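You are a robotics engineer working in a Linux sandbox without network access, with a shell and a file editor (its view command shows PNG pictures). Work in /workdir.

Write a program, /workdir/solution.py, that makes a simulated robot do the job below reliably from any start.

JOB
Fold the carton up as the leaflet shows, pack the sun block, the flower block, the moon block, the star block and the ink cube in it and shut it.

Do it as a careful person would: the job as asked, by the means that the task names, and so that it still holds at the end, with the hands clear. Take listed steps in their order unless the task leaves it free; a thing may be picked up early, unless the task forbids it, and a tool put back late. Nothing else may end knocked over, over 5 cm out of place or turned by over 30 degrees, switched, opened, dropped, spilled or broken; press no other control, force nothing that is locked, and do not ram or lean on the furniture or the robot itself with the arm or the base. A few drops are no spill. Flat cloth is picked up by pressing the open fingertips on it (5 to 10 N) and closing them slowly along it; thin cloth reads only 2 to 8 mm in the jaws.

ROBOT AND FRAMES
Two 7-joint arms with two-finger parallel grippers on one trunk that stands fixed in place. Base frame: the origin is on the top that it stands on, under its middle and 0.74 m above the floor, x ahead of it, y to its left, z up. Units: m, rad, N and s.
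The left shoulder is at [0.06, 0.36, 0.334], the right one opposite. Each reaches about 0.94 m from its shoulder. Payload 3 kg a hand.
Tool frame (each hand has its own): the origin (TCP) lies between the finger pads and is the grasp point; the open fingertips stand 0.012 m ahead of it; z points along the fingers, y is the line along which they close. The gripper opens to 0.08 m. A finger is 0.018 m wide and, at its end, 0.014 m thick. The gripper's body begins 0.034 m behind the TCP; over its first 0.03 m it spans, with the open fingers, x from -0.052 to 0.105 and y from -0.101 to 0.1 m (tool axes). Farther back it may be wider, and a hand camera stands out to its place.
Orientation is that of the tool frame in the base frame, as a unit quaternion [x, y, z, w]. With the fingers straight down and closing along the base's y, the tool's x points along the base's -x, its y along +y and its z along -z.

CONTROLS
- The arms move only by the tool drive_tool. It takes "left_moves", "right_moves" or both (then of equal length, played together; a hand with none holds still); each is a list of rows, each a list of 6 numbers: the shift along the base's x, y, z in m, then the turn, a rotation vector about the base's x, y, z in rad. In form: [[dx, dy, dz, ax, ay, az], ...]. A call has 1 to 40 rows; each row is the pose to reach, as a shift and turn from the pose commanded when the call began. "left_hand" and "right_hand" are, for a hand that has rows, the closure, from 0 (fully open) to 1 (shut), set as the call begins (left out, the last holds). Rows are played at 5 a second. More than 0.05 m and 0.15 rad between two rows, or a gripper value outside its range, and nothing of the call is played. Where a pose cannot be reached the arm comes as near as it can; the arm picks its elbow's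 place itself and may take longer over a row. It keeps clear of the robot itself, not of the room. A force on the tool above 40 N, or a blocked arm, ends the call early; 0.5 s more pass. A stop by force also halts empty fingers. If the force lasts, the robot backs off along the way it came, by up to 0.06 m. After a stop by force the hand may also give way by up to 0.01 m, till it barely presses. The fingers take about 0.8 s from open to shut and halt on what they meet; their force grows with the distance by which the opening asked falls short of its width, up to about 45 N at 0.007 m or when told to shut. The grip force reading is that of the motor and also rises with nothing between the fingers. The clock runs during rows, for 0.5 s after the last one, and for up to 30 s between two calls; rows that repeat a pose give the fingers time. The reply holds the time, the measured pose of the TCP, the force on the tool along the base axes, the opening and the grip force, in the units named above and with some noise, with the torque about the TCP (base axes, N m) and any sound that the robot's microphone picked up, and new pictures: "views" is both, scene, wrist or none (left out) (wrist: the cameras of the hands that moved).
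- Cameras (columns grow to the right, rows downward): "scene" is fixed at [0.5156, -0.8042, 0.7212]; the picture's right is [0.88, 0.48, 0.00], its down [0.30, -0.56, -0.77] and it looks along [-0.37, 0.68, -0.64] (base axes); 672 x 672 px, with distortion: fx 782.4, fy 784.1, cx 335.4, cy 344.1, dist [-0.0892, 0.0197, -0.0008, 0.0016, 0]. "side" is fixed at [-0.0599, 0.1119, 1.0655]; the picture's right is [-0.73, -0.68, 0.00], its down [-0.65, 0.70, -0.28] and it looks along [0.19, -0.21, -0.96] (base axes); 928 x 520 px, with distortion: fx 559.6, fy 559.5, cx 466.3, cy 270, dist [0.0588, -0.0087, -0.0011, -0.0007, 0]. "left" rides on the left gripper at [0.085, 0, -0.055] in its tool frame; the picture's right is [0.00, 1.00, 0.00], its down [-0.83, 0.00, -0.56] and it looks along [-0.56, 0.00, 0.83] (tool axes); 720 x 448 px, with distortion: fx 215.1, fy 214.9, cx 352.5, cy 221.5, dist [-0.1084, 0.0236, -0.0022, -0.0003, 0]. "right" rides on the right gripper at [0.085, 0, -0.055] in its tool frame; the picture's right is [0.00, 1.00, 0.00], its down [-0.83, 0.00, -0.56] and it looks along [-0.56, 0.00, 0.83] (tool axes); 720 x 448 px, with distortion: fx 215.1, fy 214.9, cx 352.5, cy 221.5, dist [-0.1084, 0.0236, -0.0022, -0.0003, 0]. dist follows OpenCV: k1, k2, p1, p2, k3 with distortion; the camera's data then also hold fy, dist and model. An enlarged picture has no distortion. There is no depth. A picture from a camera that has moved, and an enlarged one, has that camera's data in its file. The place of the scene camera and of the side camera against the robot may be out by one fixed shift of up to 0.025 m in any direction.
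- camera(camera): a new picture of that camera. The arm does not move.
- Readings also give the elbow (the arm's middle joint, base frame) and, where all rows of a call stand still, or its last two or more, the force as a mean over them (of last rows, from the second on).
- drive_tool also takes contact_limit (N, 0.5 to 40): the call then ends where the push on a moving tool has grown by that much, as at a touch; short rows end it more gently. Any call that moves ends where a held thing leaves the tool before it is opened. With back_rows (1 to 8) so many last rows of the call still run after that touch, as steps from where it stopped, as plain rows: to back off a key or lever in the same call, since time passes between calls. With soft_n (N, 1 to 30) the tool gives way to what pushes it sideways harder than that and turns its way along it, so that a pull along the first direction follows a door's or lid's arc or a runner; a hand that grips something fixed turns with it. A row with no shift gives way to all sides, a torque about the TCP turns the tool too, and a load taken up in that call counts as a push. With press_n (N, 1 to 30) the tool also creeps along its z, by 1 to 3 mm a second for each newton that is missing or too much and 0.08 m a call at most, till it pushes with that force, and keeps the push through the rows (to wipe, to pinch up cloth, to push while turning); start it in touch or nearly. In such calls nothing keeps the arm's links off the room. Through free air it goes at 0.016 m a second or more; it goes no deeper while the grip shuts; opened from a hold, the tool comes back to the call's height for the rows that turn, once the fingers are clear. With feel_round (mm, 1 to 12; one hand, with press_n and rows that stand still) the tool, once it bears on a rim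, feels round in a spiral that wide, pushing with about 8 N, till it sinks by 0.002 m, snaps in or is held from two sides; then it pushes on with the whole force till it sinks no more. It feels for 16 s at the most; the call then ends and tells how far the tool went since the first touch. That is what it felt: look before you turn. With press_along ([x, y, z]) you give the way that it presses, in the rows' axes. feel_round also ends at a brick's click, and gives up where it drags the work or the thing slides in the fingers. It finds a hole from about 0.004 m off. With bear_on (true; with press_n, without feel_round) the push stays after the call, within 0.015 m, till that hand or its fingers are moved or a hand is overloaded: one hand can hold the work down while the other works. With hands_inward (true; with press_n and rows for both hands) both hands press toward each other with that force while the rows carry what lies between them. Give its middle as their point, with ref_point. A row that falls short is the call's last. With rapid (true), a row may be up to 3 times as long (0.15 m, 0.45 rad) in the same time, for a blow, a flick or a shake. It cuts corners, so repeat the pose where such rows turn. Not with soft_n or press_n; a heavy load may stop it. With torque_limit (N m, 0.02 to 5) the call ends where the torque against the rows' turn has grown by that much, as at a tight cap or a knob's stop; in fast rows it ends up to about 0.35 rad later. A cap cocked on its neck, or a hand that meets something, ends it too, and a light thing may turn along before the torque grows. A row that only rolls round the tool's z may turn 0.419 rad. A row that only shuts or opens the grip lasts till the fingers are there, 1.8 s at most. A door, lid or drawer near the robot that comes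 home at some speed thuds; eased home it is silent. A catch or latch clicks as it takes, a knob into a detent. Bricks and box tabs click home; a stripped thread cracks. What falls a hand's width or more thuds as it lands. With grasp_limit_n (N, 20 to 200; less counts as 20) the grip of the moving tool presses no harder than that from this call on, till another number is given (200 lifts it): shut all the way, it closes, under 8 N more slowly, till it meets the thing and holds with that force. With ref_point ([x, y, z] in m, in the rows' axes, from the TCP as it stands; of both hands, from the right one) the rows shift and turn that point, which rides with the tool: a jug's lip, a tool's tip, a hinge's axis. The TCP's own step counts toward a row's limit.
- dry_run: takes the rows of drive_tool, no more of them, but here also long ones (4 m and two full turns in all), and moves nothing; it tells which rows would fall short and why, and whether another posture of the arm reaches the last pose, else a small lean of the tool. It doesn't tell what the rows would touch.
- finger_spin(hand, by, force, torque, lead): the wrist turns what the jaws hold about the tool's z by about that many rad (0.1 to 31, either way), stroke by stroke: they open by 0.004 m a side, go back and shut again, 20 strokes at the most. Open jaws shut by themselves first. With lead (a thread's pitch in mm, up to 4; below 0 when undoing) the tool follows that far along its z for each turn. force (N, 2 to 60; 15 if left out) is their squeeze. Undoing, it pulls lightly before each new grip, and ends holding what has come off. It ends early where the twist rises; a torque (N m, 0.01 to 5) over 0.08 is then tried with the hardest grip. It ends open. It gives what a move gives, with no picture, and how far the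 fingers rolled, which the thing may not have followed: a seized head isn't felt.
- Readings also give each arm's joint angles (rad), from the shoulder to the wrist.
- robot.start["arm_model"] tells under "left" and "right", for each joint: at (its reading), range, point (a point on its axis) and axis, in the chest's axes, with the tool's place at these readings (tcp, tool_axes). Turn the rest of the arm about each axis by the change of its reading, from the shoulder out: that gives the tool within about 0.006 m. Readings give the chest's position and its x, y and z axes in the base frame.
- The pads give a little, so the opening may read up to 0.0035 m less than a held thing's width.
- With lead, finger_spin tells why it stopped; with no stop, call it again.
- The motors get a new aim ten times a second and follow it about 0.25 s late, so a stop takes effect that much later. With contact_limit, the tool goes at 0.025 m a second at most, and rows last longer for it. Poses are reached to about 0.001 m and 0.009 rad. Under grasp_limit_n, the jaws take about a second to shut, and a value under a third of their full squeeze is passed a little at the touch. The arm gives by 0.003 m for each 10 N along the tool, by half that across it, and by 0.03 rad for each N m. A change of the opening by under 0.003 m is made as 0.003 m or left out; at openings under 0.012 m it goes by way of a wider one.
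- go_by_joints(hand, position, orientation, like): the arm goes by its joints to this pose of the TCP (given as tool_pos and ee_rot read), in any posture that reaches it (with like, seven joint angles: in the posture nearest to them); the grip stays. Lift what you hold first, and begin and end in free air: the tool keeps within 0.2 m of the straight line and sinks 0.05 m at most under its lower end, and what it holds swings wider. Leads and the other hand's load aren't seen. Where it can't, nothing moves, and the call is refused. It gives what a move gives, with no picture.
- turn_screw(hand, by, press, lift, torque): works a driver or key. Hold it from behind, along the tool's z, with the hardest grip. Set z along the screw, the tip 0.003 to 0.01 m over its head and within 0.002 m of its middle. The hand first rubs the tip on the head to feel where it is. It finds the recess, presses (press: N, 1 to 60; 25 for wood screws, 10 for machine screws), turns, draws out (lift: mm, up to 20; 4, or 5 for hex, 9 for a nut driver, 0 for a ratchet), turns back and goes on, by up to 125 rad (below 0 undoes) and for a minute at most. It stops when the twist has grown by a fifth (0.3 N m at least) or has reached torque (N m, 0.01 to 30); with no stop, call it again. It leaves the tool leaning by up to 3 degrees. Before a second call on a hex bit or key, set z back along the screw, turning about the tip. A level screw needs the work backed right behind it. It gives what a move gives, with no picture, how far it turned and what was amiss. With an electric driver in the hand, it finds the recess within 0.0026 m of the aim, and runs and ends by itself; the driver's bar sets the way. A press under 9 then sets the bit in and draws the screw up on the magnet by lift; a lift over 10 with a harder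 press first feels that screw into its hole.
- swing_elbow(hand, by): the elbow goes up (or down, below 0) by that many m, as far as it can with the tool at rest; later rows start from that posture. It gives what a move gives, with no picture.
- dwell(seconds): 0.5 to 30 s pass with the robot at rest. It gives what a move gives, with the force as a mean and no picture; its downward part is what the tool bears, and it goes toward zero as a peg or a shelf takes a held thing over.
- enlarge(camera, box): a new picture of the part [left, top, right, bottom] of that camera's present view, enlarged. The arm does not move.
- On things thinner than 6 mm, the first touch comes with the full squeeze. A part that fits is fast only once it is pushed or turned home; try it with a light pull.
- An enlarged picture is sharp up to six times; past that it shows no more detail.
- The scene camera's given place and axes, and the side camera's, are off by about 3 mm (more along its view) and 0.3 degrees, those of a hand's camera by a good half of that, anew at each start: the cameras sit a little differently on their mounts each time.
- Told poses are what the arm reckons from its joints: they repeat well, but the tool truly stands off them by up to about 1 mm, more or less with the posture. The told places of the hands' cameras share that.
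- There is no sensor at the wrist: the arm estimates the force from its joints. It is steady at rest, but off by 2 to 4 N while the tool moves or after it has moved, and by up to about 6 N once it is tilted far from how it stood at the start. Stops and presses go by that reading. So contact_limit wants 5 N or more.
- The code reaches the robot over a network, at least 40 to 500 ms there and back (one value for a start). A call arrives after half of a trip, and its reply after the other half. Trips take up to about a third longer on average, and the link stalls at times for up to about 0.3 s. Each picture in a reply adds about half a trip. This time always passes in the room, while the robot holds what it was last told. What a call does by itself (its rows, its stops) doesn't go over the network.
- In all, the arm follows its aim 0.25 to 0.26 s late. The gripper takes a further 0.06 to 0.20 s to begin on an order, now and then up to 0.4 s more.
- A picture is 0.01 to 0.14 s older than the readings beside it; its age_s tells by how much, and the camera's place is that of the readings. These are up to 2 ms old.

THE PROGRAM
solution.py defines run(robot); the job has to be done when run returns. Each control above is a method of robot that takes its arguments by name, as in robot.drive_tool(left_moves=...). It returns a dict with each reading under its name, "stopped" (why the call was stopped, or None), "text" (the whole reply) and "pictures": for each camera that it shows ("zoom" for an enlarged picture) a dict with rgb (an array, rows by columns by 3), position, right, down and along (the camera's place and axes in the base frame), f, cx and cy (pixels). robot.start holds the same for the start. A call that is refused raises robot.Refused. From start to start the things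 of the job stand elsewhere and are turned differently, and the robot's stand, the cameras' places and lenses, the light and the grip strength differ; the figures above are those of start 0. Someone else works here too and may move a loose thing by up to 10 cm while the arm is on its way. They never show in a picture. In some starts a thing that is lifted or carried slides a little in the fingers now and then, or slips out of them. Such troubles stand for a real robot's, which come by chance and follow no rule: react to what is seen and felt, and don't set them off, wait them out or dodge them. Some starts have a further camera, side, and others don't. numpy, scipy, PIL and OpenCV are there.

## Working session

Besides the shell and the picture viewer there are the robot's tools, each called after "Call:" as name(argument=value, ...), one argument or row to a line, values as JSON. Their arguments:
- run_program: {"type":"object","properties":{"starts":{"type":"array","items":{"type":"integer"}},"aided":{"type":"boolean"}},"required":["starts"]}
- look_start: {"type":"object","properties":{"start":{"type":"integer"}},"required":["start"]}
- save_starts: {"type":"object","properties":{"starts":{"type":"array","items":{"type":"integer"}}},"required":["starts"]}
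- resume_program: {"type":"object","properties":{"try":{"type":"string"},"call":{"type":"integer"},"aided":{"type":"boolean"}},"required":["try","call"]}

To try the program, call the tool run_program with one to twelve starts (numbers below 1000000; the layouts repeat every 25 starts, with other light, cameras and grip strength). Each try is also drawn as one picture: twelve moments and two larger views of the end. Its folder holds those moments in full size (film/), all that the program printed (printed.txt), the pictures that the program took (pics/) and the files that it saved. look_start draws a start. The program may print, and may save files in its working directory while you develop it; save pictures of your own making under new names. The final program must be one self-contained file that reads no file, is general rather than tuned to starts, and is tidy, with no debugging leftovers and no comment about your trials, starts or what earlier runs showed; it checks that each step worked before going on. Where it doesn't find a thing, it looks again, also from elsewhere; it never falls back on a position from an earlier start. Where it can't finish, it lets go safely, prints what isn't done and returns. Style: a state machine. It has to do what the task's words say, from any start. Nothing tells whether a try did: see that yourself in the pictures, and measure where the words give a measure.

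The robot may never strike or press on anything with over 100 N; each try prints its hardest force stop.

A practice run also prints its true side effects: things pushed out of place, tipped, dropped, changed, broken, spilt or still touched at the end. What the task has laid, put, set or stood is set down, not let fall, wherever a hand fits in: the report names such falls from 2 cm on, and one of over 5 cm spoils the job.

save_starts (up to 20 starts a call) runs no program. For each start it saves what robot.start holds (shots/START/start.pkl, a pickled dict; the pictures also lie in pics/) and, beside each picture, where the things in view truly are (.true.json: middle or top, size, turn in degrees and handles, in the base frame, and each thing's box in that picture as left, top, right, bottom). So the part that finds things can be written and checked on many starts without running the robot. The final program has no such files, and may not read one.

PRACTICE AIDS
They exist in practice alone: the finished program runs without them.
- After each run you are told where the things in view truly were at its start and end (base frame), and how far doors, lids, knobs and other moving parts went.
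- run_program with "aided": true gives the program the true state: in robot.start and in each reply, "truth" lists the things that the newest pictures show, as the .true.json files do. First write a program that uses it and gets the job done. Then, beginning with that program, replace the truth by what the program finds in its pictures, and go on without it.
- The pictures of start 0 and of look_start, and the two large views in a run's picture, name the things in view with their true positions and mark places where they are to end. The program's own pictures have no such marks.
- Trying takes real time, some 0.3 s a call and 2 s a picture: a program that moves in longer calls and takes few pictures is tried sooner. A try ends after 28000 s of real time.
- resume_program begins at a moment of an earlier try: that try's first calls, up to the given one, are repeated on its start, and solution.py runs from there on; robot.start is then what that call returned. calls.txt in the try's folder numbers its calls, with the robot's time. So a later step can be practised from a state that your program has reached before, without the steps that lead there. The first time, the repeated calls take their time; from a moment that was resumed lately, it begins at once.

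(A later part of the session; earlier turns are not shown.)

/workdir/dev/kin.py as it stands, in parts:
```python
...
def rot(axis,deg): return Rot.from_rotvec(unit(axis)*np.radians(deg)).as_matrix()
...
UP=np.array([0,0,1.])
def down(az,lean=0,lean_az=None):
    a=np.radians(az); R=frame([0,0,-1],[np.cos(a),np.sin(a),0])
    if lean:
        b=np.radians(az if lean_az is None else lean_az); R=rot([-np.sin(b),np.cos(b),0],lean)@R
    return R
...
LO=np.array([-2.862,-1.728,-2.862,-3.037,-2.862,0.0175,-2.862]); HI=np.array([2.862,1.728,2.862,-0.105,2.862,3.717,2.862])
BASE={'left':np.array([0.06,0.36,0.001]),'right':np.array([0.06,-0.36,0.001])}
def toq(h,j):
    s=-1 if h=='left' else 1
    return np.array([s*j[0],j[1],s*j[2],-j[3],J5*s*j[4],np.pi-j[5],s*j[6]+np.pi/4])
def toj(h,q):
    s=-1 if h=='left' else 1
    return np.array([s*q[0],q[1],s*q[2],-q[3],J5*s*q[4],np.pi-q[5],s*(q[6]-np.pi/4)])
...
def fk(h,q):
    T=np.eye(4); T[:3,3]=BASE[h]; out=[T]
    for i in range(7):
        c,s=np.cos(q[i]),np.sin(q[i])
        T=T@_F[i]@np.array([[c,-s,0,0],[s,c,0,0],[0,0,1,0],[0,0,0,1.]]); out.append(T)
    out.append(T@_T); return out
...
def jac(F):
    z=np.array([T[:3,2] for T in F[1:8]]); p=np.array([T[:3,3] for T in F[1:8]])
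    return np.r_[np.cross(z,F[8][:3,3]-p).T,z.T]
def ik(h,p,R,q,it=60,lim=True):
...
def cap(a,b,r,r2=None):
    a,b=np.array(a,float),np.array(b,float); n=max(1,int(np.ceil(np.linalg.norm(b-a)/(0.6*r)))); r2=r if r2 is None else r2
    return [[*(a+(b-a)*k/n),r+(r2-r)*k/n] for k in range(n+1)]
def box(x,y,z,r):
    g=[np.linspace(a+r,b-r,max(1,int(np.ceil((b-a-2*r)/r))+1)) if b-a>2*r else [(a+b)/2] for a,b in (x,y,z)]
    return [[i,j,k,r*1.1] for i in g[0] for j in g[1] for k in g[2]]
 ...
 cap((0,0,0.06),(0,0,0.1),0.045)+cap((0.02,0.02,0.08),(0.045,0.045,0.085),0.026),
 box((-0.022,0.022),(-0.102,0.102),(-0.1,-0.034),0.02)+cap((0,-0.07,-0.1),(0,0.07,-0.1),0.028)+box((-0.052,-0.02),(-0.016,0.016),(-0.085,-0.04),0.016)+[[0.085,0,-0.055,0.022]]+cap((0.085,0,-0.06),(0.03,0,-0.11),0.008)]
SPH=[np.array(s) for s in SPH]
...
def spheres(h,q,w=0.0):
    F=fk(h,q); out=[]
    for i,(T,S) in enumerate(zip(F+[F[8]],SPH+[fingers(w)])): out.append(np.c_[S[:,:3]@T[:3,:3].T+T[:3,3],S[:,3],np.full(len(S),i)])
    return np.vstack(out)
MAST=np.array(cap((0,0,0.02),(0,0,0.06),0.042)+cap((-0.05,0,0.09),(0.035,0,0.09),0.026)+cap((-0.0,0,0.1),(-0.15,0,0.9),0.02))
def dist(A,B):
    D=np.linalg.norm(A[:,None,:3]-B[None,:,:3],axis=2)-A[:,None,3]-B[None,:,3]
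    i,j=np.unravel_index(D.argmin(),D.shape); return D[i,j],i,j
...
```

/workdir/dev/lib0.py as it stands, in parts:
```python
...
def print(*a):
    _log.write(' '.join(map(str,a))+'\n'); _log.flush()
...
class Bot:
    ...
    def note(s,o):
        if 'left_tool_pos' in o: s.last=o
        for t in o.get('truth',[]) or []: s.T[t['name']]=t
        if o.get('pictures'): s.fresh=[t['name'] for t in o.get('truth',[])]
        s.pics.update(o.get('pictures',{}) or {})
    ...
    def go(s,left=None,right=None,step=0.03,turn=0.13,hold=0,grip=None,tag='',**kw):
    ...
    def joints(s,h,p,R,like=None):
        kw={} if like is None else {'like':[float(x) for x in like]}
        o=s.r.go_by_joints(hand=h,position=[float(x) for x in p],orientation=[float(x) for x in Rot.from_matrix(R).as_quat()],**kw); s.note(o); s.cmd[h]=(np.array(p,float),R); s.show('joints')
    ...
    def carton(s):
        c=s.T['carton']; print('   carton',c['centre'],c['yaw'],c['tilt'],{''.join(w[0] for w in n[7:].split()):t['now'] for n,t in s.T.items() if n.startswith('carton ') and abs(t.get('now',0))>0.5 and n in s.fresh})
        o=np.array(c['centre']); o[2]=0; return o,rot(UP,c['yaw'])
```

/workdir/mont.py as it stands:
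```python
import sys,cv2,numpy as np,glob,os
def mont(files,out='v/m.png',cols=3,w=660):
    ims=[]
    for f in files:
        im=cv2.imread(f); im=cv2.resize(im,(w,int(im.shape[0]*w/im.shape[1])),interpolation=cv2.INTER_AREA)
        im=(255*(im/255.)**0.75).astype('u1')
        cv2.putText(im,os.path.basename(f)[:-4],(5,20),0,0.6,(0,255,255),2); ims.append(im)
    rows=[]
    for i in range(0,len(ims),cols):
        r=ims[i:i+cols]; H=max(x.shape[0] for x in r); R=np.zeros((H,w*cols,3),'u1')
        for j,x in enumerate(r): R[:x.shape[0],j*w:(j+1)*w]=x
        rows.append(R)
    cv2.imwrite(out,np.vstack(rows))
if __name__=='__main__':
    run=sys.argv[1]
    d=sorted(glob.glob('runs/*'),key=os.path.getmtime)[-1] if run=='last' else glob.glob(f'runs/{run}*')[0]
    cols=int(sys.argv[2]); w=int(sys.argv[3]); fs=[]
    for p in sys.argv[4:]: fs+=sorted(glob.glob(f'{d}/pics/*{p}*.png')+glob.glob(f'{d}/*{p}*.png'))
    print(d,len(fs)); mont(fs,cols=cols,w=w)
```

View /workdir/v/m.png

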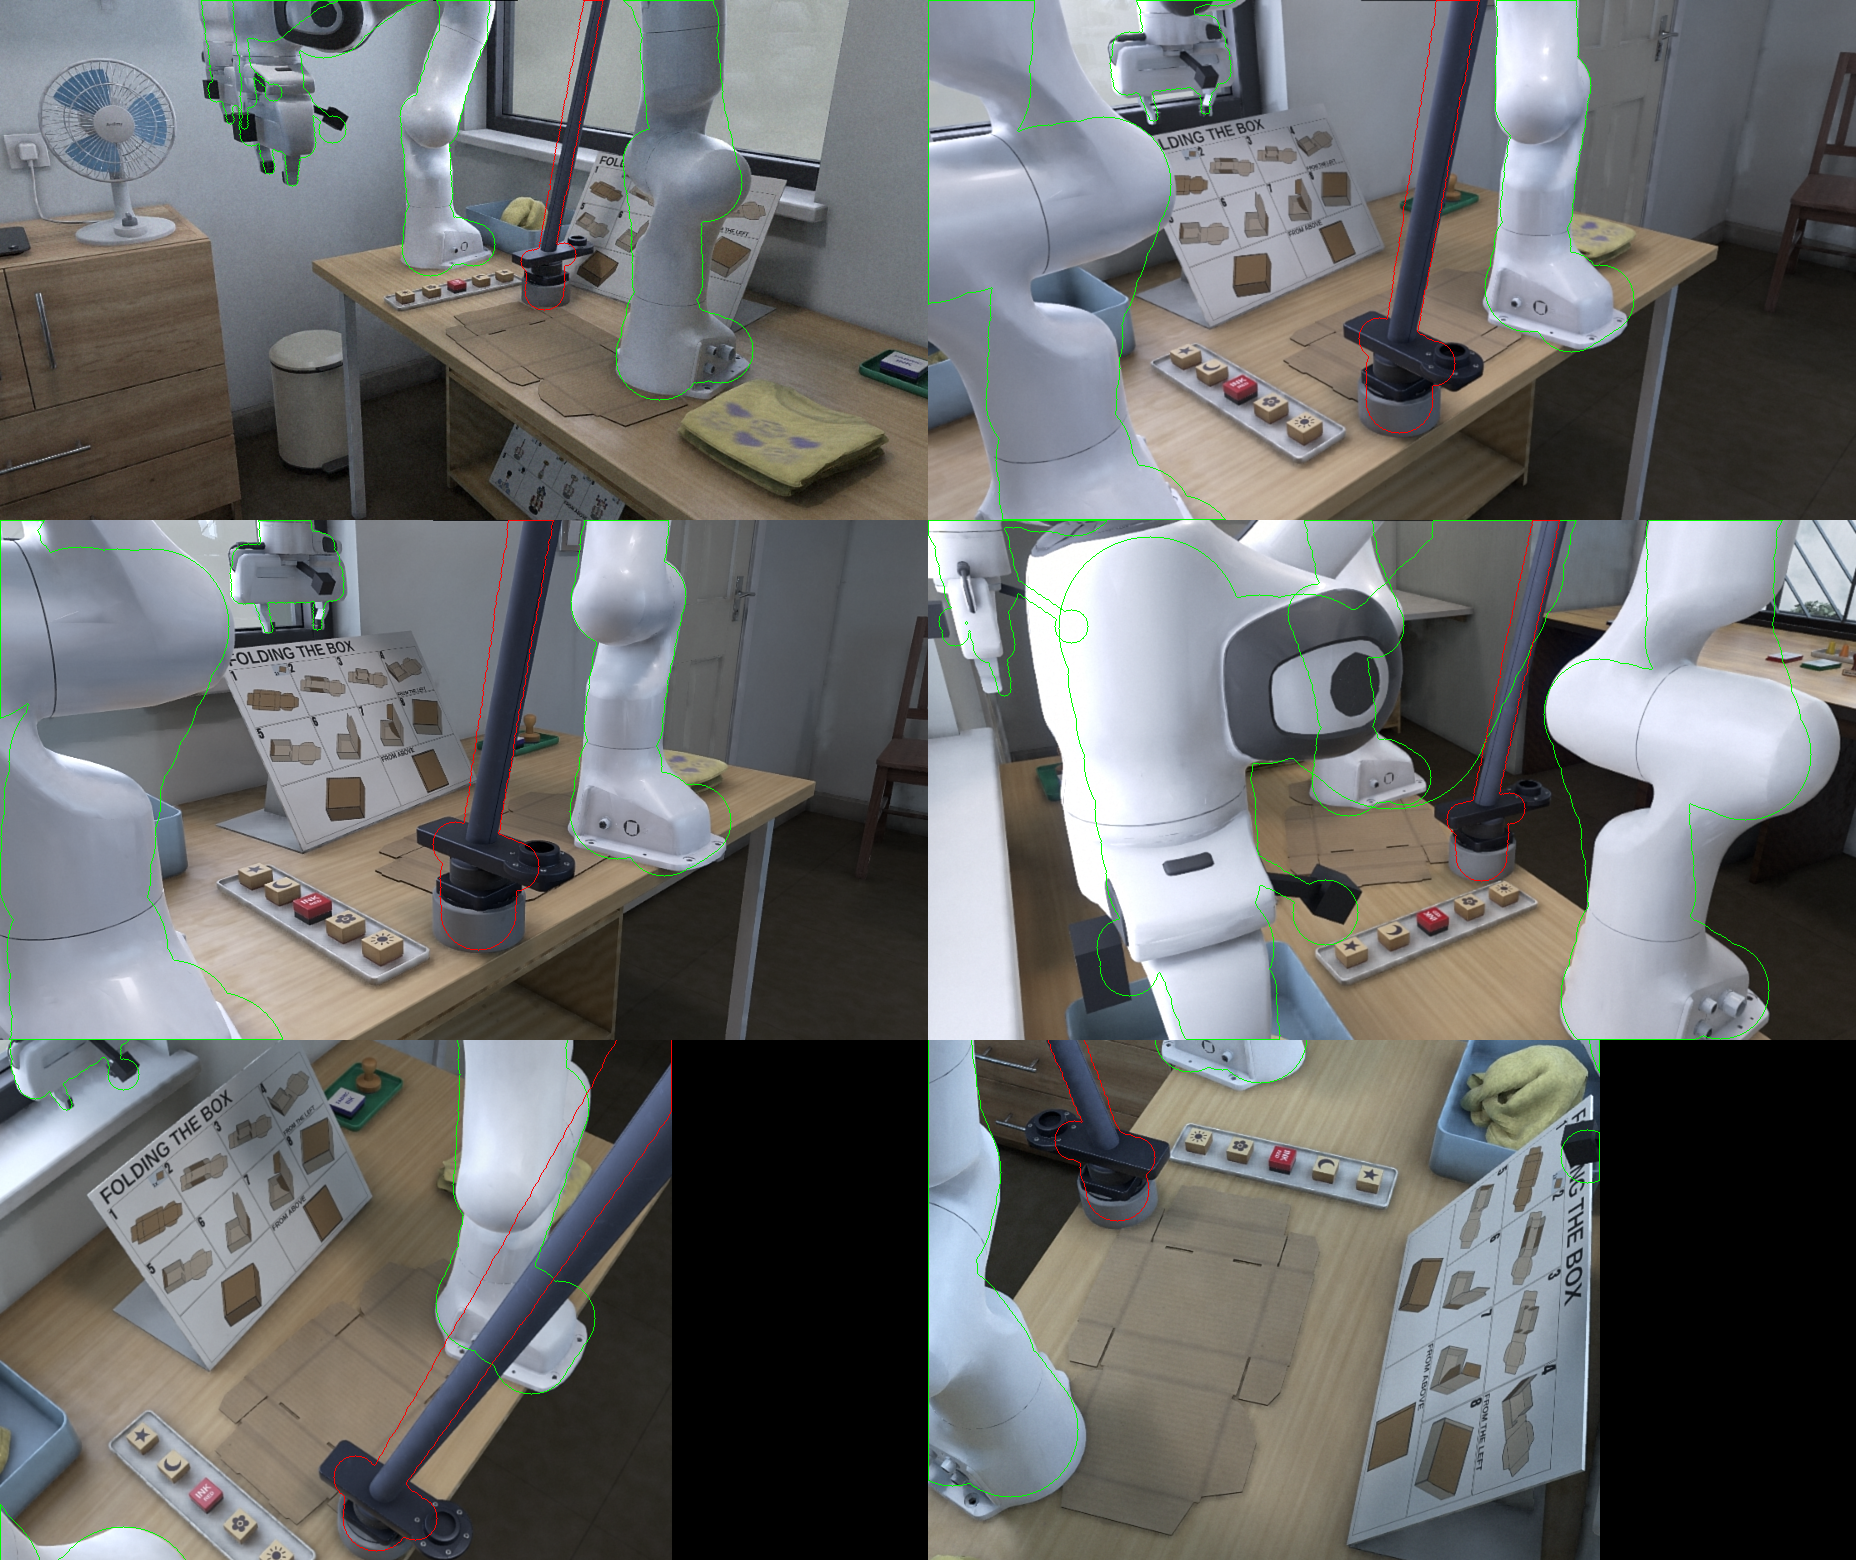

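```bash
cd /workdir/dev; python3 - <<'E'
s=open('kin.py').read()
s=s.replace("MAST=np.array(cap((0,0,0.02),(0,0,0.06),0.042)+cap((-0.05,0,0.09),(0.035,0,0.09),0.026)+cap((-0.0,0,0.1),(-0.15,0,0.9),0.02))",
"MAST=np.array(cap((0,0,0.01),(0,0,0.05),0.048)+cap((-0.09,0.012,0.093),(0.06,0.012,0.093),0.017)+cap((-0.09,-0.012,0.093),(0.06,-0.012,0.093),0.017)+cap((-0.003,0,0.1),(-0.175,0,0.9),0.018))")
s=s.replace("box((-0.052,-0.02),(-0.016,0.016),(-0.085,-0.04),0.016)","box((-0.054,-0.022),(-0.02,0.02),(-0.09,-0.04),0.015)")
s+='''
def family(h,p,R,n=14,seed=0):
    "postures along the self-motion that reach the pose (elbow-up ones)"
    az=np.arctan2(*(p-BASE[h])[1::-1]); out=[]
    for q3 in np.linspace(-1.5,1.5,7):
      for q7 in (-2,0.8,2.6):
        q,ok=ik(h,p,R,np.array([az-q3*0.7,0.3,q3,-2.4,0,2.6,q7]),it=40)
        if not ok or any(np.abs(q-x).max()<0.25 for x in out): continue
        out.append(q)
        for sg in (1,-1):
            x=q.copy(); prev=None
            for k in range(60):
                N=np.linalg.svd(jac(fk(h,x)))[2][-1]
                N=N*sg if prev is None else N*np.sign(N@prev); prev=N
                x,ok=ik(h,p,R,x+0.2*N,it=8,lim=False)
                if not ok or (x<LO).any() or (x>HI).any() or any(np.abs(x-y).max()<0.06 for y in out): break
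                out.append(x)
    return out
def leaflet(S,foot=0.31,y0=-0.5,y1=0.1):
    "clearance to a board that leans back 30 deg from x=foot"
    d=(foot-S[:,0])*0.866+S[:,2]*0.5; s=(S[:,0]-foot)*0.5+S[:,2]*0.866
    ds=np.maximum(s-0.306,0); dy=np.maximum(np.maximum(y0-S[:,1],S[:,1]-y1),0)
    out=np.sqrt(np.maximum(d,0)**2+ds**2+dy**2); out=np.where((d<0)&(ds==0)&(dy==0),d,np.where(d<0,np.hypot(ds,dy),out))
    return (out-S[:,3]).min()
def solo(h,q,w=0,foot=0.31):
    S=spheres(h,q,w); L=S[:,4]; o='left' if h=='right' else 'right'
    m=S[L>=2]
    c=dict(mast=dist(m,MAST)[0],own=min(dist(S[L>=6],S[L<=2])[0],dist(S[L==5],S[L<=1])[0]),wrist=dist(S[L>=8],S[L==5])[0]+0.02,leaf=leaflet(m,foot),table=(S[(L>=3)&(L<9),2]-S[(L>=3)&(L<9),3]).min()+0.01,
           lim=min((q-LO).min(),(HI-q).min())*0.2,obase=dist(m,np.array([[*BASE[o][:2],z,0.075] for z in (0.03,0.1,0.17,0.25,0.33)]))[0])
    return S,c
def best(h,p,R,w=0,foot=0.31,top=12):
    r=[(min(c.values()),q,S,c) for q in family(h,p,R) for S,c in [solo(h,q,w,foot)]]
    r.sort(key=lambda x:-x[0]); return r[:top]
def fmt(c): return ' '.join(f'{k}={v*1000:.0f}' for k,v in c.items() if v<0.04)
def pair(L,Rr,foot=0.31,show=True):
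    A=best('left',*L,foot=foot,top=25); B=best('right',*Rr,foot=foot,top=25); res=None
    for a in A:
        for b in B:
            if res and min(a[0],b[0],0.05)<res[0]-0.002: continue
            d,i,j=dist(a[2],b[2]); sc=min(a[0],b[0],d,0.05)+0.05*min(d,0.05)+0.01*(a[0]+b[0])
            if not res or sc>res[0]: res=(sc,d,int(a[2][i,4]),int(b[2][j,4]),a,b)
    if show:
        if res: print(f'  score {res[0]*1000:.0f} arms={res[1]*1000:.0f}(L{res[2]},R{res[3]}) L[{fmt(res[4][3])}] R[{fmt(res[5][3])}]',np.round(toj('left',res[4][1]),2).tolist(),np.round(toj('right',res[5][1]),2).tolist())
        else: print('  none',len(A),len(B))
    return res
'''
open('kin.py','w').write(s)
E
cat > t2.py <<'E'
from kin import *
import time
# the refusal seen in try 008
A=spheres('left',toq('left',[0.21,-1.2,0.83,2.73,0.77,1.48,0.6])); B=spheres('right',toq('right',[1.06,0.34,-0.15,2.64,0.51,0.42,-2.98]))
d,i,j=dist(A,B); print(d,A[i],B[j])
o=np.array([0.2443,-0.093,0]); C=rot(UP,-165); W=lambda u,v,z: o+C@np.array([u,v,z])
for name,L,R in [('a',(W(0.06,0,0.04),down(195)),(W(-0.11,0,0.015),down(15,10))),
   ('b',(W(0.06,0,0.04),down(105)),(W(-0.12,0,0.015),down(15,10))),
   ('c',(W(0.06,0,0.04),down(195,15)),(W(-0.10,0,0.015),down(15,15))),
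   ('d',(W(0.06,0,0.04),down(195,10)),(W(-0.10,0,0.015),down(195,15,15))),
   ]:
    t=time.time(); print(name); pair(L+(0,),R+(0,),foot=0.42); print(time.time()-t)
E
python3 t2.py
```

```text
0.004242898551967703 [ 0.176 -0.008  0.378  0.022  8.   ] [ 0.218 -0.049  0.353  0.038  5.   ]
a
  score -10 arms=35(L6,R5) L[] R[leaf=-13 lim=37] [1.18, 0.42, 0.1, 2.42, -0.14, 0.31, 1.67] [-0.76, 1.54, 1.28, 2.4, -1.59, 1.39, -1.78]
0.5197250843048096
b
  score -19 arms=33(L8,R8) L[] R[leaf=-21] [1.75, 0.46, -0.37, 2.4, 0.49, 0.35, -0.35] [-0.72, 1.46, 1.27, 2.38, -1.54, 1.32, -1.79]
0.14653348922729492
c
  score -9 arms=36(L5,R5) L[] R[leaf=-11 table=34] [1.67, 0.45, -0.32, 2.39, -0.36, 0.36, 1.98] [2.42, -1.46, -1.88, 2.39, -1.46, 1.33, -1.81]
0.5275559425354004
d
  score 28 arms=26(L8,R8) L[] R[leaf=36] [1.89, 0.49, -0.49, 2.41, 0.16, 0.32, 1.56] [-0.63, 1.21, 1.18, 2.4, -1.3, 1.1, 1.3]
0.9377501010894775
```

```bash
cd /workdir/dev; cat > e4.py <<'E'
def run(robot):
    b=Bot(robot)
    o=np.array([0.2443,-0.093,0]); C=rot(UP,-165)
    W=lambda u,v,z: o+C@np.array([u,v,z])
    R0=down(105)
    b.go(left=[(W(0.0,0,0.03),R0)])
    for d in (0.003,0.007):
        b.go(left=(W(0,0,0.017),R0),grip={'left':0})
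        b.go(left=(W(0,0,0.0154-d),R0),step=0.002,hold=1,tag='press')
        b.go(left=b.cmd['left'],grip={'left':0.2},tag='close')
        b.go(left=(W(0,0,0.017),R0))
    RL=down(195,0); RH=down(195,15,15)
    b.go(left=[(W(0.145,0,0.1),RL)],grip={'left':1})
    b.go(right=(W(-0.10,0,0.3),RH),grip={'right':1})
    b.joints('right',W(-0.10,0,0.10),RH,like=[-0.63, 1.21, 1.18, 2.4, -1.3, 1.1, 1.3])
    b.go(right=(W(-0.10,0,0.02),RH),left=(W(0.145,0,0.02),RL))
    b.go(right=(W(-0.10,0,0.011),RH),left=(W(0.145,0,0.0138),RL),step=0.002,hold=1,tag='hold')
    def rep(): b.note(robot.enlarge(camera='right',box=[200,100,520,299])); b.carton()
    def P(dn,z): return (W(0.1303+0.0088+dn,0,0.0138+z),RL)
    b.go(left=[P(0.002,0),P(0,0),P(-0.002,0)],hold=1,tag='edge'); rep()
    b.go(left=[P(-0.003,0),P(-0.004,0.001),P(-0.005,0.0025),P(-0.006,0.0045),P(-0.007,0.007),P(-0.008,0.010)],hold=1,tag='up'); rep()
    def A(t): return P(-0.007-t*0.00003-0.0485*(1-np.cos(np.radians(t))),0.0485*np.sin(np.radians(t)))
    b.go(left=[A(t) for t in range(15,31,3)],hold=1,tag='30'); rep()
    b.go(left=[A(t) for t in range(33,61,3)],hold=1,tag='60'); rep()
E
cat lib0.py e4.py > ../solution.py
```

```text
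(no output)
```

Call:
resume_program(
  try="010_start20",
  call=3,
  aided=true,
)

```text
start 20: the program ran to its end; ended at 40 s after 22 calls; force stops 2, the hardest at 40 N; side effects: gift box left side is still touched; picture: runs/013_start20/film.png
truly, at the start (base frame, m): carton middle [0.244, -0.093, 0.002], turned -165.0 degrees; sun block middle [0.041, 0.163, 0.014], turned -95.0 degrees; carton inside top [0.245, -0.095, 0.003], turned -165.0 degrees; flower block middle [0.102, 0.158, 0.014], turned -95.0 degrees; moon block middle [0.223, 0.149, 0.014], turned -95.0 degrees; star block middle [0.284, 0.144, 0.014], turned -95.0 degrees; ink cube middle [0.162, 0.153, 0.014], turned -95.0 degrees; box folding leaflet middle [0.515, -0.046, 0.133], turned -88.0 degrees; yellow t-shirt middle [0.481, 0.35, 0.036], its own corners (two of the hem, then the upper outer ends) [[0.402, 0.345, 0.005], [0.474, 0.353, 0.005], [0.53, 0.251, 0.005], [0.426, 0.426, 0.005]], the middle of its top edge [0.565, 0.327, 0.009], 20% lying open; blue basket middle [0.478, 0.34, 0.04], turned -90.0 degrees; carton left side middle [0.347, -0.066, 0.002], turned to -0.0 degrees (shut 90.0, open 0.0); carton left front ear middle [0.322, 0.028, 0.002], turned to -0.0 degrees (shut 90.0, open 0.0); carton left back ear middle [0.371, -0.159, 0.002], turned to 0.0 degrees (shut 90.0, open 0.0); order tray middle [0.162, 0.153, 0.005], turned -5.0 degrees
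truly, at the end (base frame, m): carton middle [0.258, -0.09, 0.002], turned -165.0 degrees; sun block middle [0.041, 0.163, 0.014], turned -95.0 degrees; carton inside top [0.259, -0.092, 0.003], turned -165.0 degrees; flower block middle [0.102, 0.158, 0.014], turned -95.0 degrees; moon block middle [0.223, 0.149, 0.014], turned -95.0 degrees; star block middle [0.284, 0.144, 0.014], turned -95.0 degrees; ink cube middle [0.162, 0.153, 0.014], turned -95.0 degrees; carton left side middle [0.361, -0.062, 0.002], turned to -0.0 degrees (shut 90.0, open 0.0); carton right side middle [0.156, -0.118, 0.002], turned to 1.1 degrees (shut 90.0, open 0.0); carton left back ear middle [0.385, -0.155, 0.002], turned to 0.3 degrees (shut 90.0, open 0.0); carton left front ear middle [0.335, 0.032, 0.002], turned to 0.2 degrees (shut 90.0, open 0.0); carton right front ear middle [0.131, -0.023, 0.002], turned to -0.0 degrees (shut 90.0, open 0.0); carton right back ear middle [0.181, -0.21, 0.002], turned to -0.0 degrees (shut 90.0, open 0.0); carton front wall middle [0.233, 0.003, 0.002], turned to 0.5 degrees (shut 90.0, open 0.0); carton back wall middle [0.283, -0.183, 0.002], turned to 0.2 degrees (shut 90.0, open 0.0); carton wall top middle [0.226, 0.03, 0.002], turned to 0.0 degrees (shut 90.0, open 0.0)
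truly, parts that move: carton left side turns from 90 (shut) to 0 (open) degrees: -0 at the start, -0.1 to 6.9 on the way, -0 at the end; carton left front ear turns from 90 (shut) to 0 (open) degrees: -0 at the start, -0 to 0.2 on the way, 0.2 at the end; carton left back ear turns from 90 (shut) to 0 (open) degrees: 0 at the start, 0 to 0.3 on the way, 0.3 at the end; carton inner wall turns from 90 (shut) to 0 (open) degrees: 0 at the start, 0 to 0 on the way, 0 at the end; carton wall top turns from 90 (shut) to 0 (open) degrees: -0 at the start, -0 to -0 on the way, 0 at the end; carton front wall turns from 90 (shut) to 0 (open) degrees: -0 at the start, -0 to 0.5 on the way, 0.5 at the end; carton left lid wing turns from 90 (shut) to 0 (open) degrees: 0 at the start, 0 to 0 on the way, 0 at the end; carton right side turns from 90 (shut) to 0 (open) degrees: -0 at the start, -0 to 1.1 on the way, 1.1 at the end
```

```bash
cd /workdir; cat $(ls -dt runs/*|head -1)/log.txt | cut -c1-105; python3 mont.py last 4 450 zoom
```

```text
[] #2 t=10.7 
   l p=[ 0.2457 -0.0924  0.03  ] err=[1.4 0.6 0. ] 0.2deg F=[0.8, -0.2, -0.5] op=0.0801 g=0.0 q=[ 0.52  0
[] #3 t=11.5 
   l p=[ 0.2451 -0.093   0.0164] err=[ 0.8  0.  -0.6] 0.1deg F=[0.4, 0.2, 1.0] op=0.0801 g=0.0 q=[ 0.56  
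[press] #4 t=12.9 
   l p=[ 0.2451 -0.093   0.0163] err=[0.8 0.  3.9] 0.2deg F=[-0.8, 3.7, 11.6] op=0.0801 g=0.1 q=[ 0.56  0
[close] #5 t=14.0 
   l p=[ 0.2449 -0.0935  0.0163] err=[ 0.6 -0.5  3.9] 0.4deg F=[-0.8, 2.9, 11.0] op=0.0638 g=0.1 q=[ 0.56
[] #6 t=14.8 
   l p=[ 0.2443 -0.0927  0.0164] err=[ 0.   0.3 -0.6] 0.2deg F=[0.0, 0.2, 0.4] op=0.064 g=0.0 q=[ 0.56  0
[] #7 t=15.9 
   l p=[ 0.2443 -0.0926  0.0164] err=[ 0.   0.4 -0.6] 0.2deg F=[0.5, 0.5, -0.3] op=0.0801 g=0.0 q=[ 0.56 
[press] #8 t=17.7 
   l p=[ 0.2443 -0.0927  0.0161] err=[0.  0.3 7.7] 0.2deg F=[-2.2, 8.1, 21.8] op=0.0801 g=0.1 q=[ 0.56  0
[close] #9 t=18.6 STOP stopped in row 1 (left hand): the force on the tool passed its limit at 40 N (the 
   l p=[ 0.2438 -0.0934  0.0165] err=[-0.5 -0.4  8.1] 0.2deg F=[-0.8, 0.3, -0.9] op=0.0704 g=0.0 q=[ 0.56
    ['stops so far: 1, the hardest at 40 N']
[] #10 t=19.5 
   l p=[ 0.2452 -0.0927  0.0163] err=[ 0.9  0.3 -0.7] 0.2deg F=[-1.2, 0.1, -0.9] op=0.0706 g=0.0 q=[ 0.56
    ['stops so far: 1, the hardest at 40 N']
[] #11 t=22.8 
   l p=[ 0.1051 -0.1299  0.1005] err=[0.9 0.6 0.5] 0.3deg F=[-0.2, -1.0, -1.6] op=0.0 g=33.7 q=[ 0.99  0.
    ['stops so far: 1, the hardest at 40 N']
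[] #12 t=26.6 
   r p=[ 0.3397 -0.0678  0.2996] err=[-1.2 -0.7 -0.4] 0.2deg F=[1.7, -1.0, 0.7] op=0.0 g=30.5 q=[ 0.52 -0
    ['stops so far: 1, the hardest at 40 N']
[joints] #13 t=29.5 
   l p=[ 0.105  -0.1299  0.1002] err=[0.8 0.6 0.2] 0.3deg F=[-0.3, -0.8, -1.2] op=0.0 g=33.9 q=[ 0.99  0.
   r p=[ 0.3409 -0.0675  0.1005] err=[ 0.  -0.4  0.5] 0.1deg F=[0.3, 0.9, 2.1] op=0.0 g=31.3 q=[-0.74  1.
    ['stops so far: 1, the hardest at 40 N']
[] #14 t=30.7 
   l p=[ 0.1041 -0.1298  0.0203] err=[-0.1  0.7  0.3] 0.1deg F=[0.1, -0.2, 0.9] op=0.0 g=34.0 q=[ 1.27  0
   r p=[ 0.3414 -0.067   0.0203] err=[0.5 0.1 0.3] 0.1deg F=[0.0, 1.9, 0.4] op=0.0 g=30.7 q=[-0.6   1.12 
    ['stops so far: 1, the hardest at 40 N']
[hold] #15 t=32.6 
   l p=[ 0.1046 -0.1304  0.0135] err=[ 0.4  0.1 -0.3] 0.3deg F=[-1.5, -0.2, -0.3] op=0.0 g=33.6 q=[ 1.28 
   r p=[ 0.3415 -0.0674  0.0169] err=[ 0.6 -0.3  5.9] 0.3deg F=[-2.4, -3.9, 19.2] op=0.0 g=31.3 q=[-0.59 
    ['stops so far: 1, the hardest at 40 N']
[edge] #16 t=34.0 
   l p=[ 0.1095 -0.1285  0.0132] err=[-2.4 -0.  -0.6] 0.3deg F=[-9.6, -3.0, 0.1] op=0.0 g=34.1 q=[ 1.33  
    ['stops so far: 1, the hardest at 40 N']
   carton [0.245, -0.093, 0.002] -165.0 0 {}
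[up] #18 t=36.2 
   l p=[ 0.1123 -0.1274  0.0234] err=[-5.4 -0.5 -0.4] 0.4deg F=[-11.9, -3.1, -0.9] op=0.0 g=34.1 q=[ 1.34
    ['stops so far: 1, the hardest at 40 N']
   carton [0.248, -0.092, 0.005] -165.0 3 {'bw': 0.9, 'ls': 2.7}
[30] #20 t=38.4 
   l p=[ 0.1165 -0.1265  0.0389] err=[-7.3 -1.2  0.8] 0.6deg F=[-20.1, -5.2, -1.0] op=0.0 g=33.5 q=[ 1.32
    ['stops so far: 1, the hardest at 40 N']
   carton [0.251, -0.092, 0.011] -165.0 7 {'bw': 2.1, 'ls': 6.9}
[60] #22 t=40.1 STOP stopped in row 4 (right hand): the force on the tool passed its limit at 40 N (the r
   l p=[ 0.1198 -0.1255  0.0435] err=[-22.1  -5.1 -12.3] 0.7deg F=[1.1, -1.1, 1.1] op=0.0 g=33.6 q=[ 1.31
    ['stops so far: 2, the hardest at 40 N']
   carton [0.258, -0.09, 0.002] -165.0 0 {'rs': 1.1}
runs/013_start20 4
```

View /workdir/v/m.png

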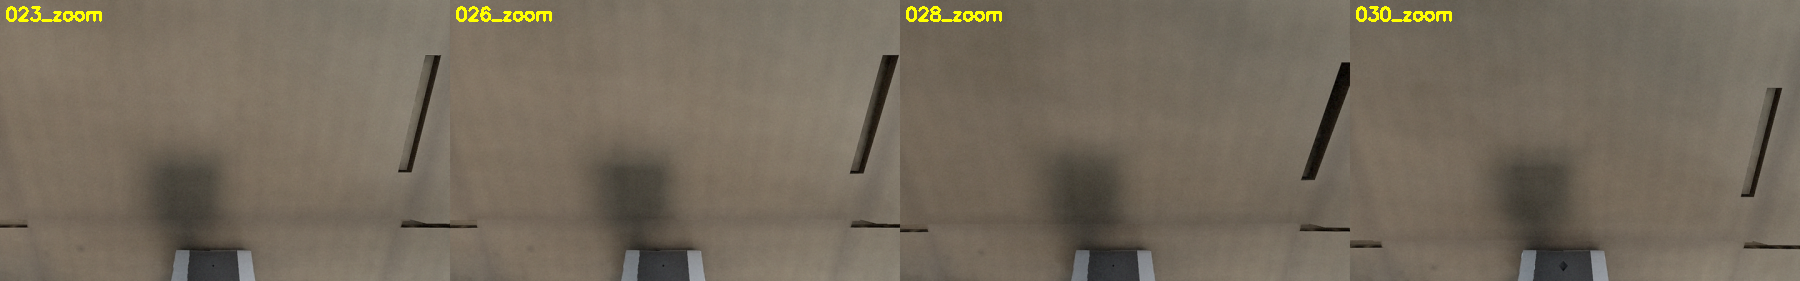

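```bash
cd /workdir/dev; cat > t2.py <<'E'
from kin import *
o=np.array([0.2443,-0.093,0]); C=rot(UP,-165); W=lambda u,v,z: o+C@np.array([u,v,z])
for name,L,R in [('a',(W(0.06,0,0.04),down(195)),(W(-0.06,0,0.015),down(15,10))),
   ('c',(W(0.06,0,0.04),down(195,10)),(W(-0.06,0,0.015),down(15,10))),
   ('c',(W(0.05,0,0.03),down(195,20)),(W(-0.06,0,0.015),down(15,12))),
   ]:
    print(name); pair(L+(0,),R+(0,),foot=0.42)
E
python3 t2.py
```

```text
a
  score 9 arms=7(L6,R5) L[] R[leaf=29] [1.18, 0.42, 0.1, 2.42, -0.14, 0.31, 1.67] [2.38, -1.4, -1.91, 2.53, -1.57, 1.25, -1.69]
c
  score 32 arms=31(L6,R5) L[] R[leaf=29] [1.7, 0.45, -0.34, 2.41, -0.09, 0.32, 1.74] [2.38, -1.4, -1.91, 2.53, -1.57, 1.25, -1.69]
c
  score 29 arms=35(L8,R8) L[] R[leaf=26 table=39] [1.93, 0.54, -0.54, 2.39, -0.24, 0.34, 1.94] [2.39, -1.4, -1.91, 2.52, -1.53, 1.26, -1.71]
```

```bash
cd /workdir/dev; cat > e4.py <<'E'
def run(robot):
    b=Bot(robot)
    o=np.array([0.2443,-0.093,0]); C=rot(UP,-165)
    W=lambda u,v,z: o+C@np.array([u,v,z])
    RL=down(195,0); RH=down(15,10)
    b.go(left=[(W(0.145,0,0.1),RL)],grip={'left':1})
    b.go(left=(np.array([0.12,0.0,0.2]),RL),right=(np.array([0.36,-0.2,0.36]),down(290)),grip={'right':1})
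    b.go(right=(W(-0.06,0,0.3),RH))
    b.joints('right',W(-0.06,0,0.08),RH,like=[-0.7,1.4,1.23,2.53,-1.57,1.25,-1.69])
    b.go(right=(W(-0.06,0,0.02),RH),left=[(W(0.145,0,0.1),RL),(W(0.145,0,0.02),RL)])
    b.go(right=(W(-0.06,0,0.012),RH),left=(W(0.145,0,0.0138),RL),step=0.002,hold=1,tag='hold')
    def rep(): b.note(robot.enlarge(camera='left',box=[160,150,560,399])); b.carton()
    def P(dn,z,lean=0): 
        R=down(195,lean); return (W(0.1303+dn,0,0.001+z)+R@[0.0088,0,-0.0128],R)
    b.go(left=[P(0.002,0),P(0,0),P(-0.0015,0)],hold=1,tag='edge')
    def A(t,lean=0): return P(-0.002-t*0.00002-0.0485*(1-np.cos(np.radians(t))),0.0485*np.sin(np.radians(t)),lean)
    b.go(left=[A(t) for t in (1,2,4,6,9,12,15)],hold=1,tag='up'); rep()
    b.go(left=[A(t) for t in range(18,31,3)],hold=1,tag='30'); rep()
    b.go(left=[A(t,(t-30)/3) for t in range(33,61,3)],hold=1,tag='60'); rep()
    def Q(th,h,lean=10):
        t=np.radians(th); return P(-0.0485+(h-0.0015)/np.tan(t)+0.0015/np.sin(t),h,lean)
    b.go(left=[Q(90,0.04)],step=0.004,hold=1,tag='90'); rep()
    b.go(left=[P(0.01,0.04,10)],step=0.01,hold=1,tag='release'); rep()
    robot.dwell(seconds=5); rep()
E
cat lib0.py e4.py > ../solution.py
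```

```text
(no output)
```

Call:
resume_program(
  try="010_start20",
  call=3,
  aided=true,
)

```text
start 20: the program ran to its end; ended at 59 s after 19 calls; force stops 2, the hardest at 59 N; side effects: gift box is still touched; picture: runs/014_start20/film.png
truly, at the start (base frame, m): carton middle [0.244, -0.093, 0.002], turned -165.0 degrees; sun block middle [0.041, 0.163, 0.014], turned -95.0 degrees; carton inside top [0.245, -0.095, 0.003], turned -165.0 degrees; flower block middle [0.102, 0.158, 0.014], turned -95.0 degrees; moon block middle [0.223, 0.149, 0.014], turned -95.0 degrees; star block middle [0.284, 0.144, 0.014], turned -95.0 degrees; ink cube middle [0.162, 0.153, 0.014], turned -95.0 degrees; box folding leaflet middle [0.515, -0.046, 0.133], turned -88.0 degrees; yellow t-shirt middle [0.481, 0.35, 0.036], its own corners (two of the hem, then the upper outer ends) [[0.402, 0.345, 0.005], [0.474, 0.353, 0.005], [0.53, 0.251, 0.005], [0.426, 0.426, 0.005]], the middle of its top edge [0.565, 0.327, 0.009], 20% lying open; blue basket middle [0.478, 0.34, 0.04], turned -90.0 degrees; carton left side middle [0.347, -0.066, 0.002], turned to -0.0 degrees (shut 90.0, open 0.0); carton left front ear middle [0.322, 0.028, 0.002], turned to -0.0 degrees (shut 90.0, open 0.0); carton left back ear middle [0.371, -0.159, 0.002], turned to 0.0 degrees (shut 90.0, open 0.0); order tray middle [0.162, 0.153, 0.005], turned -5.0 degrees
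truly, at the end (base frame, m): carton middle [0.251, -0.056, 0.002], turned -165.0 degrees; sun block middle [0.041, 0.166, 0.014], turned -89.0 degrees; carton inside top [0.251, -0.057, 0.003], turned -165.0 degrees; flower block middle [0.102, 0.167, 0.014], turned -89.0 degrees; moon block middle [0.223, 0.168, 0.014], turned -90.0 degrees; star block middle [0.284, 0.168, 0.014], turned -90.0 degrees; ink cube middle [0.163, 0.167, 0.014], turned -90.0 degrees; carton right side middle [0.148, -0.083, 0.002], turned to 0.1 degrees (shut 90.0, open 0.0); carton left side middle [0.354, -0.028, 0.002], turned to 0.1 degrees (shut 90.0, open 0.0); carton back wall middle [0.276, -0.149, 0.002], turned to 0.1 degrees (shut 90.0, open 0.0); carton right back ear middle [0.173, -0.176, 0.002], turned to 0.1 degrees (shut 90.0, open 0.0); carton left back ear middle [0.378, -0.121, 0.002], turned to 0.3 degrees (shut 90.0, open 0.0); carton front wall middle [0.226, 0.037, 0.002], turned to 0.2 degrees (shut 90.0, open 0.0); carton right front ear middle [0.123, 0.011, 0.002], turned to 0.1 degrees (shut 90.0, open 0.0); carton left front ear middle [0.328, 0.066, 0.002], turned to 0.1 degrees (shut 90.0, open 0.0); carton lid middle [0.3, -0.237, 0.002], turned to -0.1 degrees (shut 90.0, open 0.0)
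truly, parts that move: carton left side turns from 90 (shut) to 0 (open) degrees: -0 at the start, -0 to 0.1 on the way, 0.1 at the end; carton left front ear turns from 90 (shut) to 0 (open) degrees: -0 at the start, -0 to 0.1 on the way, 0.1 at the end; carton left back ear turns from 90 (shut) to 0 (open) degrees: 0 at the start, 0 to 0.3 on the way, 0.3 at the end; carton inner wall turns from 90 (shut) to 0 (open) degrees: 0 at the start, 0 to 0 on the way, 0 at the end; carton wall top turns from 90 (shut) to 0 (open) degrees: -0 at the start, -0 to -0 on the way, -0 at the end; carton front wall turns from 90 (shut) to 0 (open) degrees: -0 at the start, -0 to 0.3 on the way, 0.2 at the end; carton left lid wing turns from 90 (shut) to 0 (open) degrees: 0 at the start, 0 to 0 on the way, 0 at the end; carton right side turns from 90 (shut) to 0 (open) degrees: -0 at the start, -0 to 0.1 on the way, 0.1 at the end
```

```bash
cd /workdir; cat $(ls -dt runs/*|head -1)/log.txt | cut -c1-165|tail -n +9; python3 mont.py last 3 450 zoom
```

```text
   l p=[0.1204 0.0003 0.1997] err=[ 0.4  0.3 -0.3] 0.6deg F=[-0.5, -1.1, -0.6] op=0.0 g=23.5 q=[ 0.92 -0.37  0.53  2.8   0.28  0.69  1.47]
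   r p=[ 0.2925 -0.1948  0.047 ] err=[  -9.8 -117.3  -33. ] 63.1deg F=[2.0, -4.8, 5.1] op=0.0 g=0.0 q=[ 0.06  0.56  0.76  2.48 -0.83  1.37 -2.57]
    ['stops so far: 1, the hardest at 40 N']
[] #6 t=23.9 STOP stopped in row 3 (right hand): the force on the tool passed its limit at 59 N (the readings are from after the
   l p=[ 0.1176 -0.0219  0.1814] err=[ 13.4 108.6 161.4] 0.8deg F=[0.4, -0.8, -0.3] op=0.0 g=23.7 q=[ 0.87 -0.24  0.59  2.75  0.22  0.62  1.53]
   r p=[ 0.2918 -0.1959  0.0412] err=[ -10.5 -118.4   21.2] 60.9deg F=[1.8, -5.1, 6.3] op=0.0 g=0.1 q=[ 0.04  0.54  0.76  2.52 -0.86  1.3  -2.54]
    ['stops so far: 2, the hardest at 59 N']
[hold] #9 t=46.2 
   l p=[ 0.1043 -0.1308  0.0142] err=[ 0.1 -0.3  0.4] 0.1deg F=[-0.5, 0.1, 1.3] op=0.0 g=24.0 q=[ 1.26  0.52  0.17  2.37 -0.3   0.28  1.96]
   r p=[ 0.303  -0.0788  0.0165] err=[ 0.7 -1.3  4.5] 0.9deg F=[0.5, -9.2, 19.0] op=0.0 g=0.1 q=[-0.13  0.53  0.75  2.61 -0.78  0.43 -2.06]
    ['stops so far: 2, the hardest at 59 N']
[edge] #10 t=47.6 
   l p=[ 0.1105 -0.1287  0.014 ] err=[-0.9 -0.1  0.2] 0.1deg F=[-1.3, -1.7, -0.3] op=0.0 g=23.8 q=[ 1.3   0.51  0.13  2.37 -0.23  0.27  1.9 ]
    ['stops so far: 2, the hardest at 59 N']
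[up] #11 t=49.8 
   l p=[ 0.113  -0.128   0.0268] err=[-0.8 -0.   0.4] 0.1deg F=[-0.3, -0.7, -2.6] op=0.0 g=23.6 q=[ 1.33  0.47  0.1   2.39 -0.16  0.29  1.84]
    ['stops so far: 2, the hardest at 59 N']
   carton [0.251, -0.056, 0.002] -165.0 0 {}
[30] #13 t=51.9 
   l p=[ 0.1186 -0.1268  0.0383] err=[-0.1 -0.2  0.3] 0.1deg F=[0.1, -1.0, -0.9] op=0.0 g=23.2 q=[ 1.31  0.44  0.11  2.4  -0.16  0.31  1.82]
    ['stops so far: 2, the hardest at 59 N']
   carton [0.251, -0.056, 0.002] -165.0 0 {}
[60] #15 t=54.9 
   l p=[ 0.1337 -0.1228  0.0541] err=[-0.7 -0.4  0. ] 0.4deg F=[-1.8, -1.1, -1.3] op=0.0 g=23.7 q=[ 1.7   0.4  -0.25  2.4  -0.19  0.39  1.91]
    ['stops so far: 2, the hardest at 59 N']
   carton [0.251, -0.056, 0.002] -165.0 0 {}
[90] #17 t=56.9 
   l p=[ 0.1528 -0.1175  0.0523] err=[-0.5 -0.1  0.2] 0.4deg F=[-0.7, -0.9, -0.4] op=0.0 g=23.7 q=[ 1.67  0.4  -0.26  2.4  -0.19  0.38  1.87]
    ['stops so far: 2, the hardest at 59 N']
   carton [0.251, -0.056, 0.002] -165.0 0 {}
[release] #19 t=58.3 
   l p=[ 0.1333 -0.123   0.0526] err=[35.   9.1  0.5] 0.5deg F=[0.6, -0.2, -0.9] op=0.0 g=23.4 q=[ 1.7   0.41 -0.24  2.39 -0.19  0.39  1.91]
    ["left hand out of reach, approached as far as the arm can: row 3 (row 3: the arm would meet the robot's body; short by 0.008 m and 0.0 rad)", 'stops so far: 2, 
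runs/014_start20 4
```

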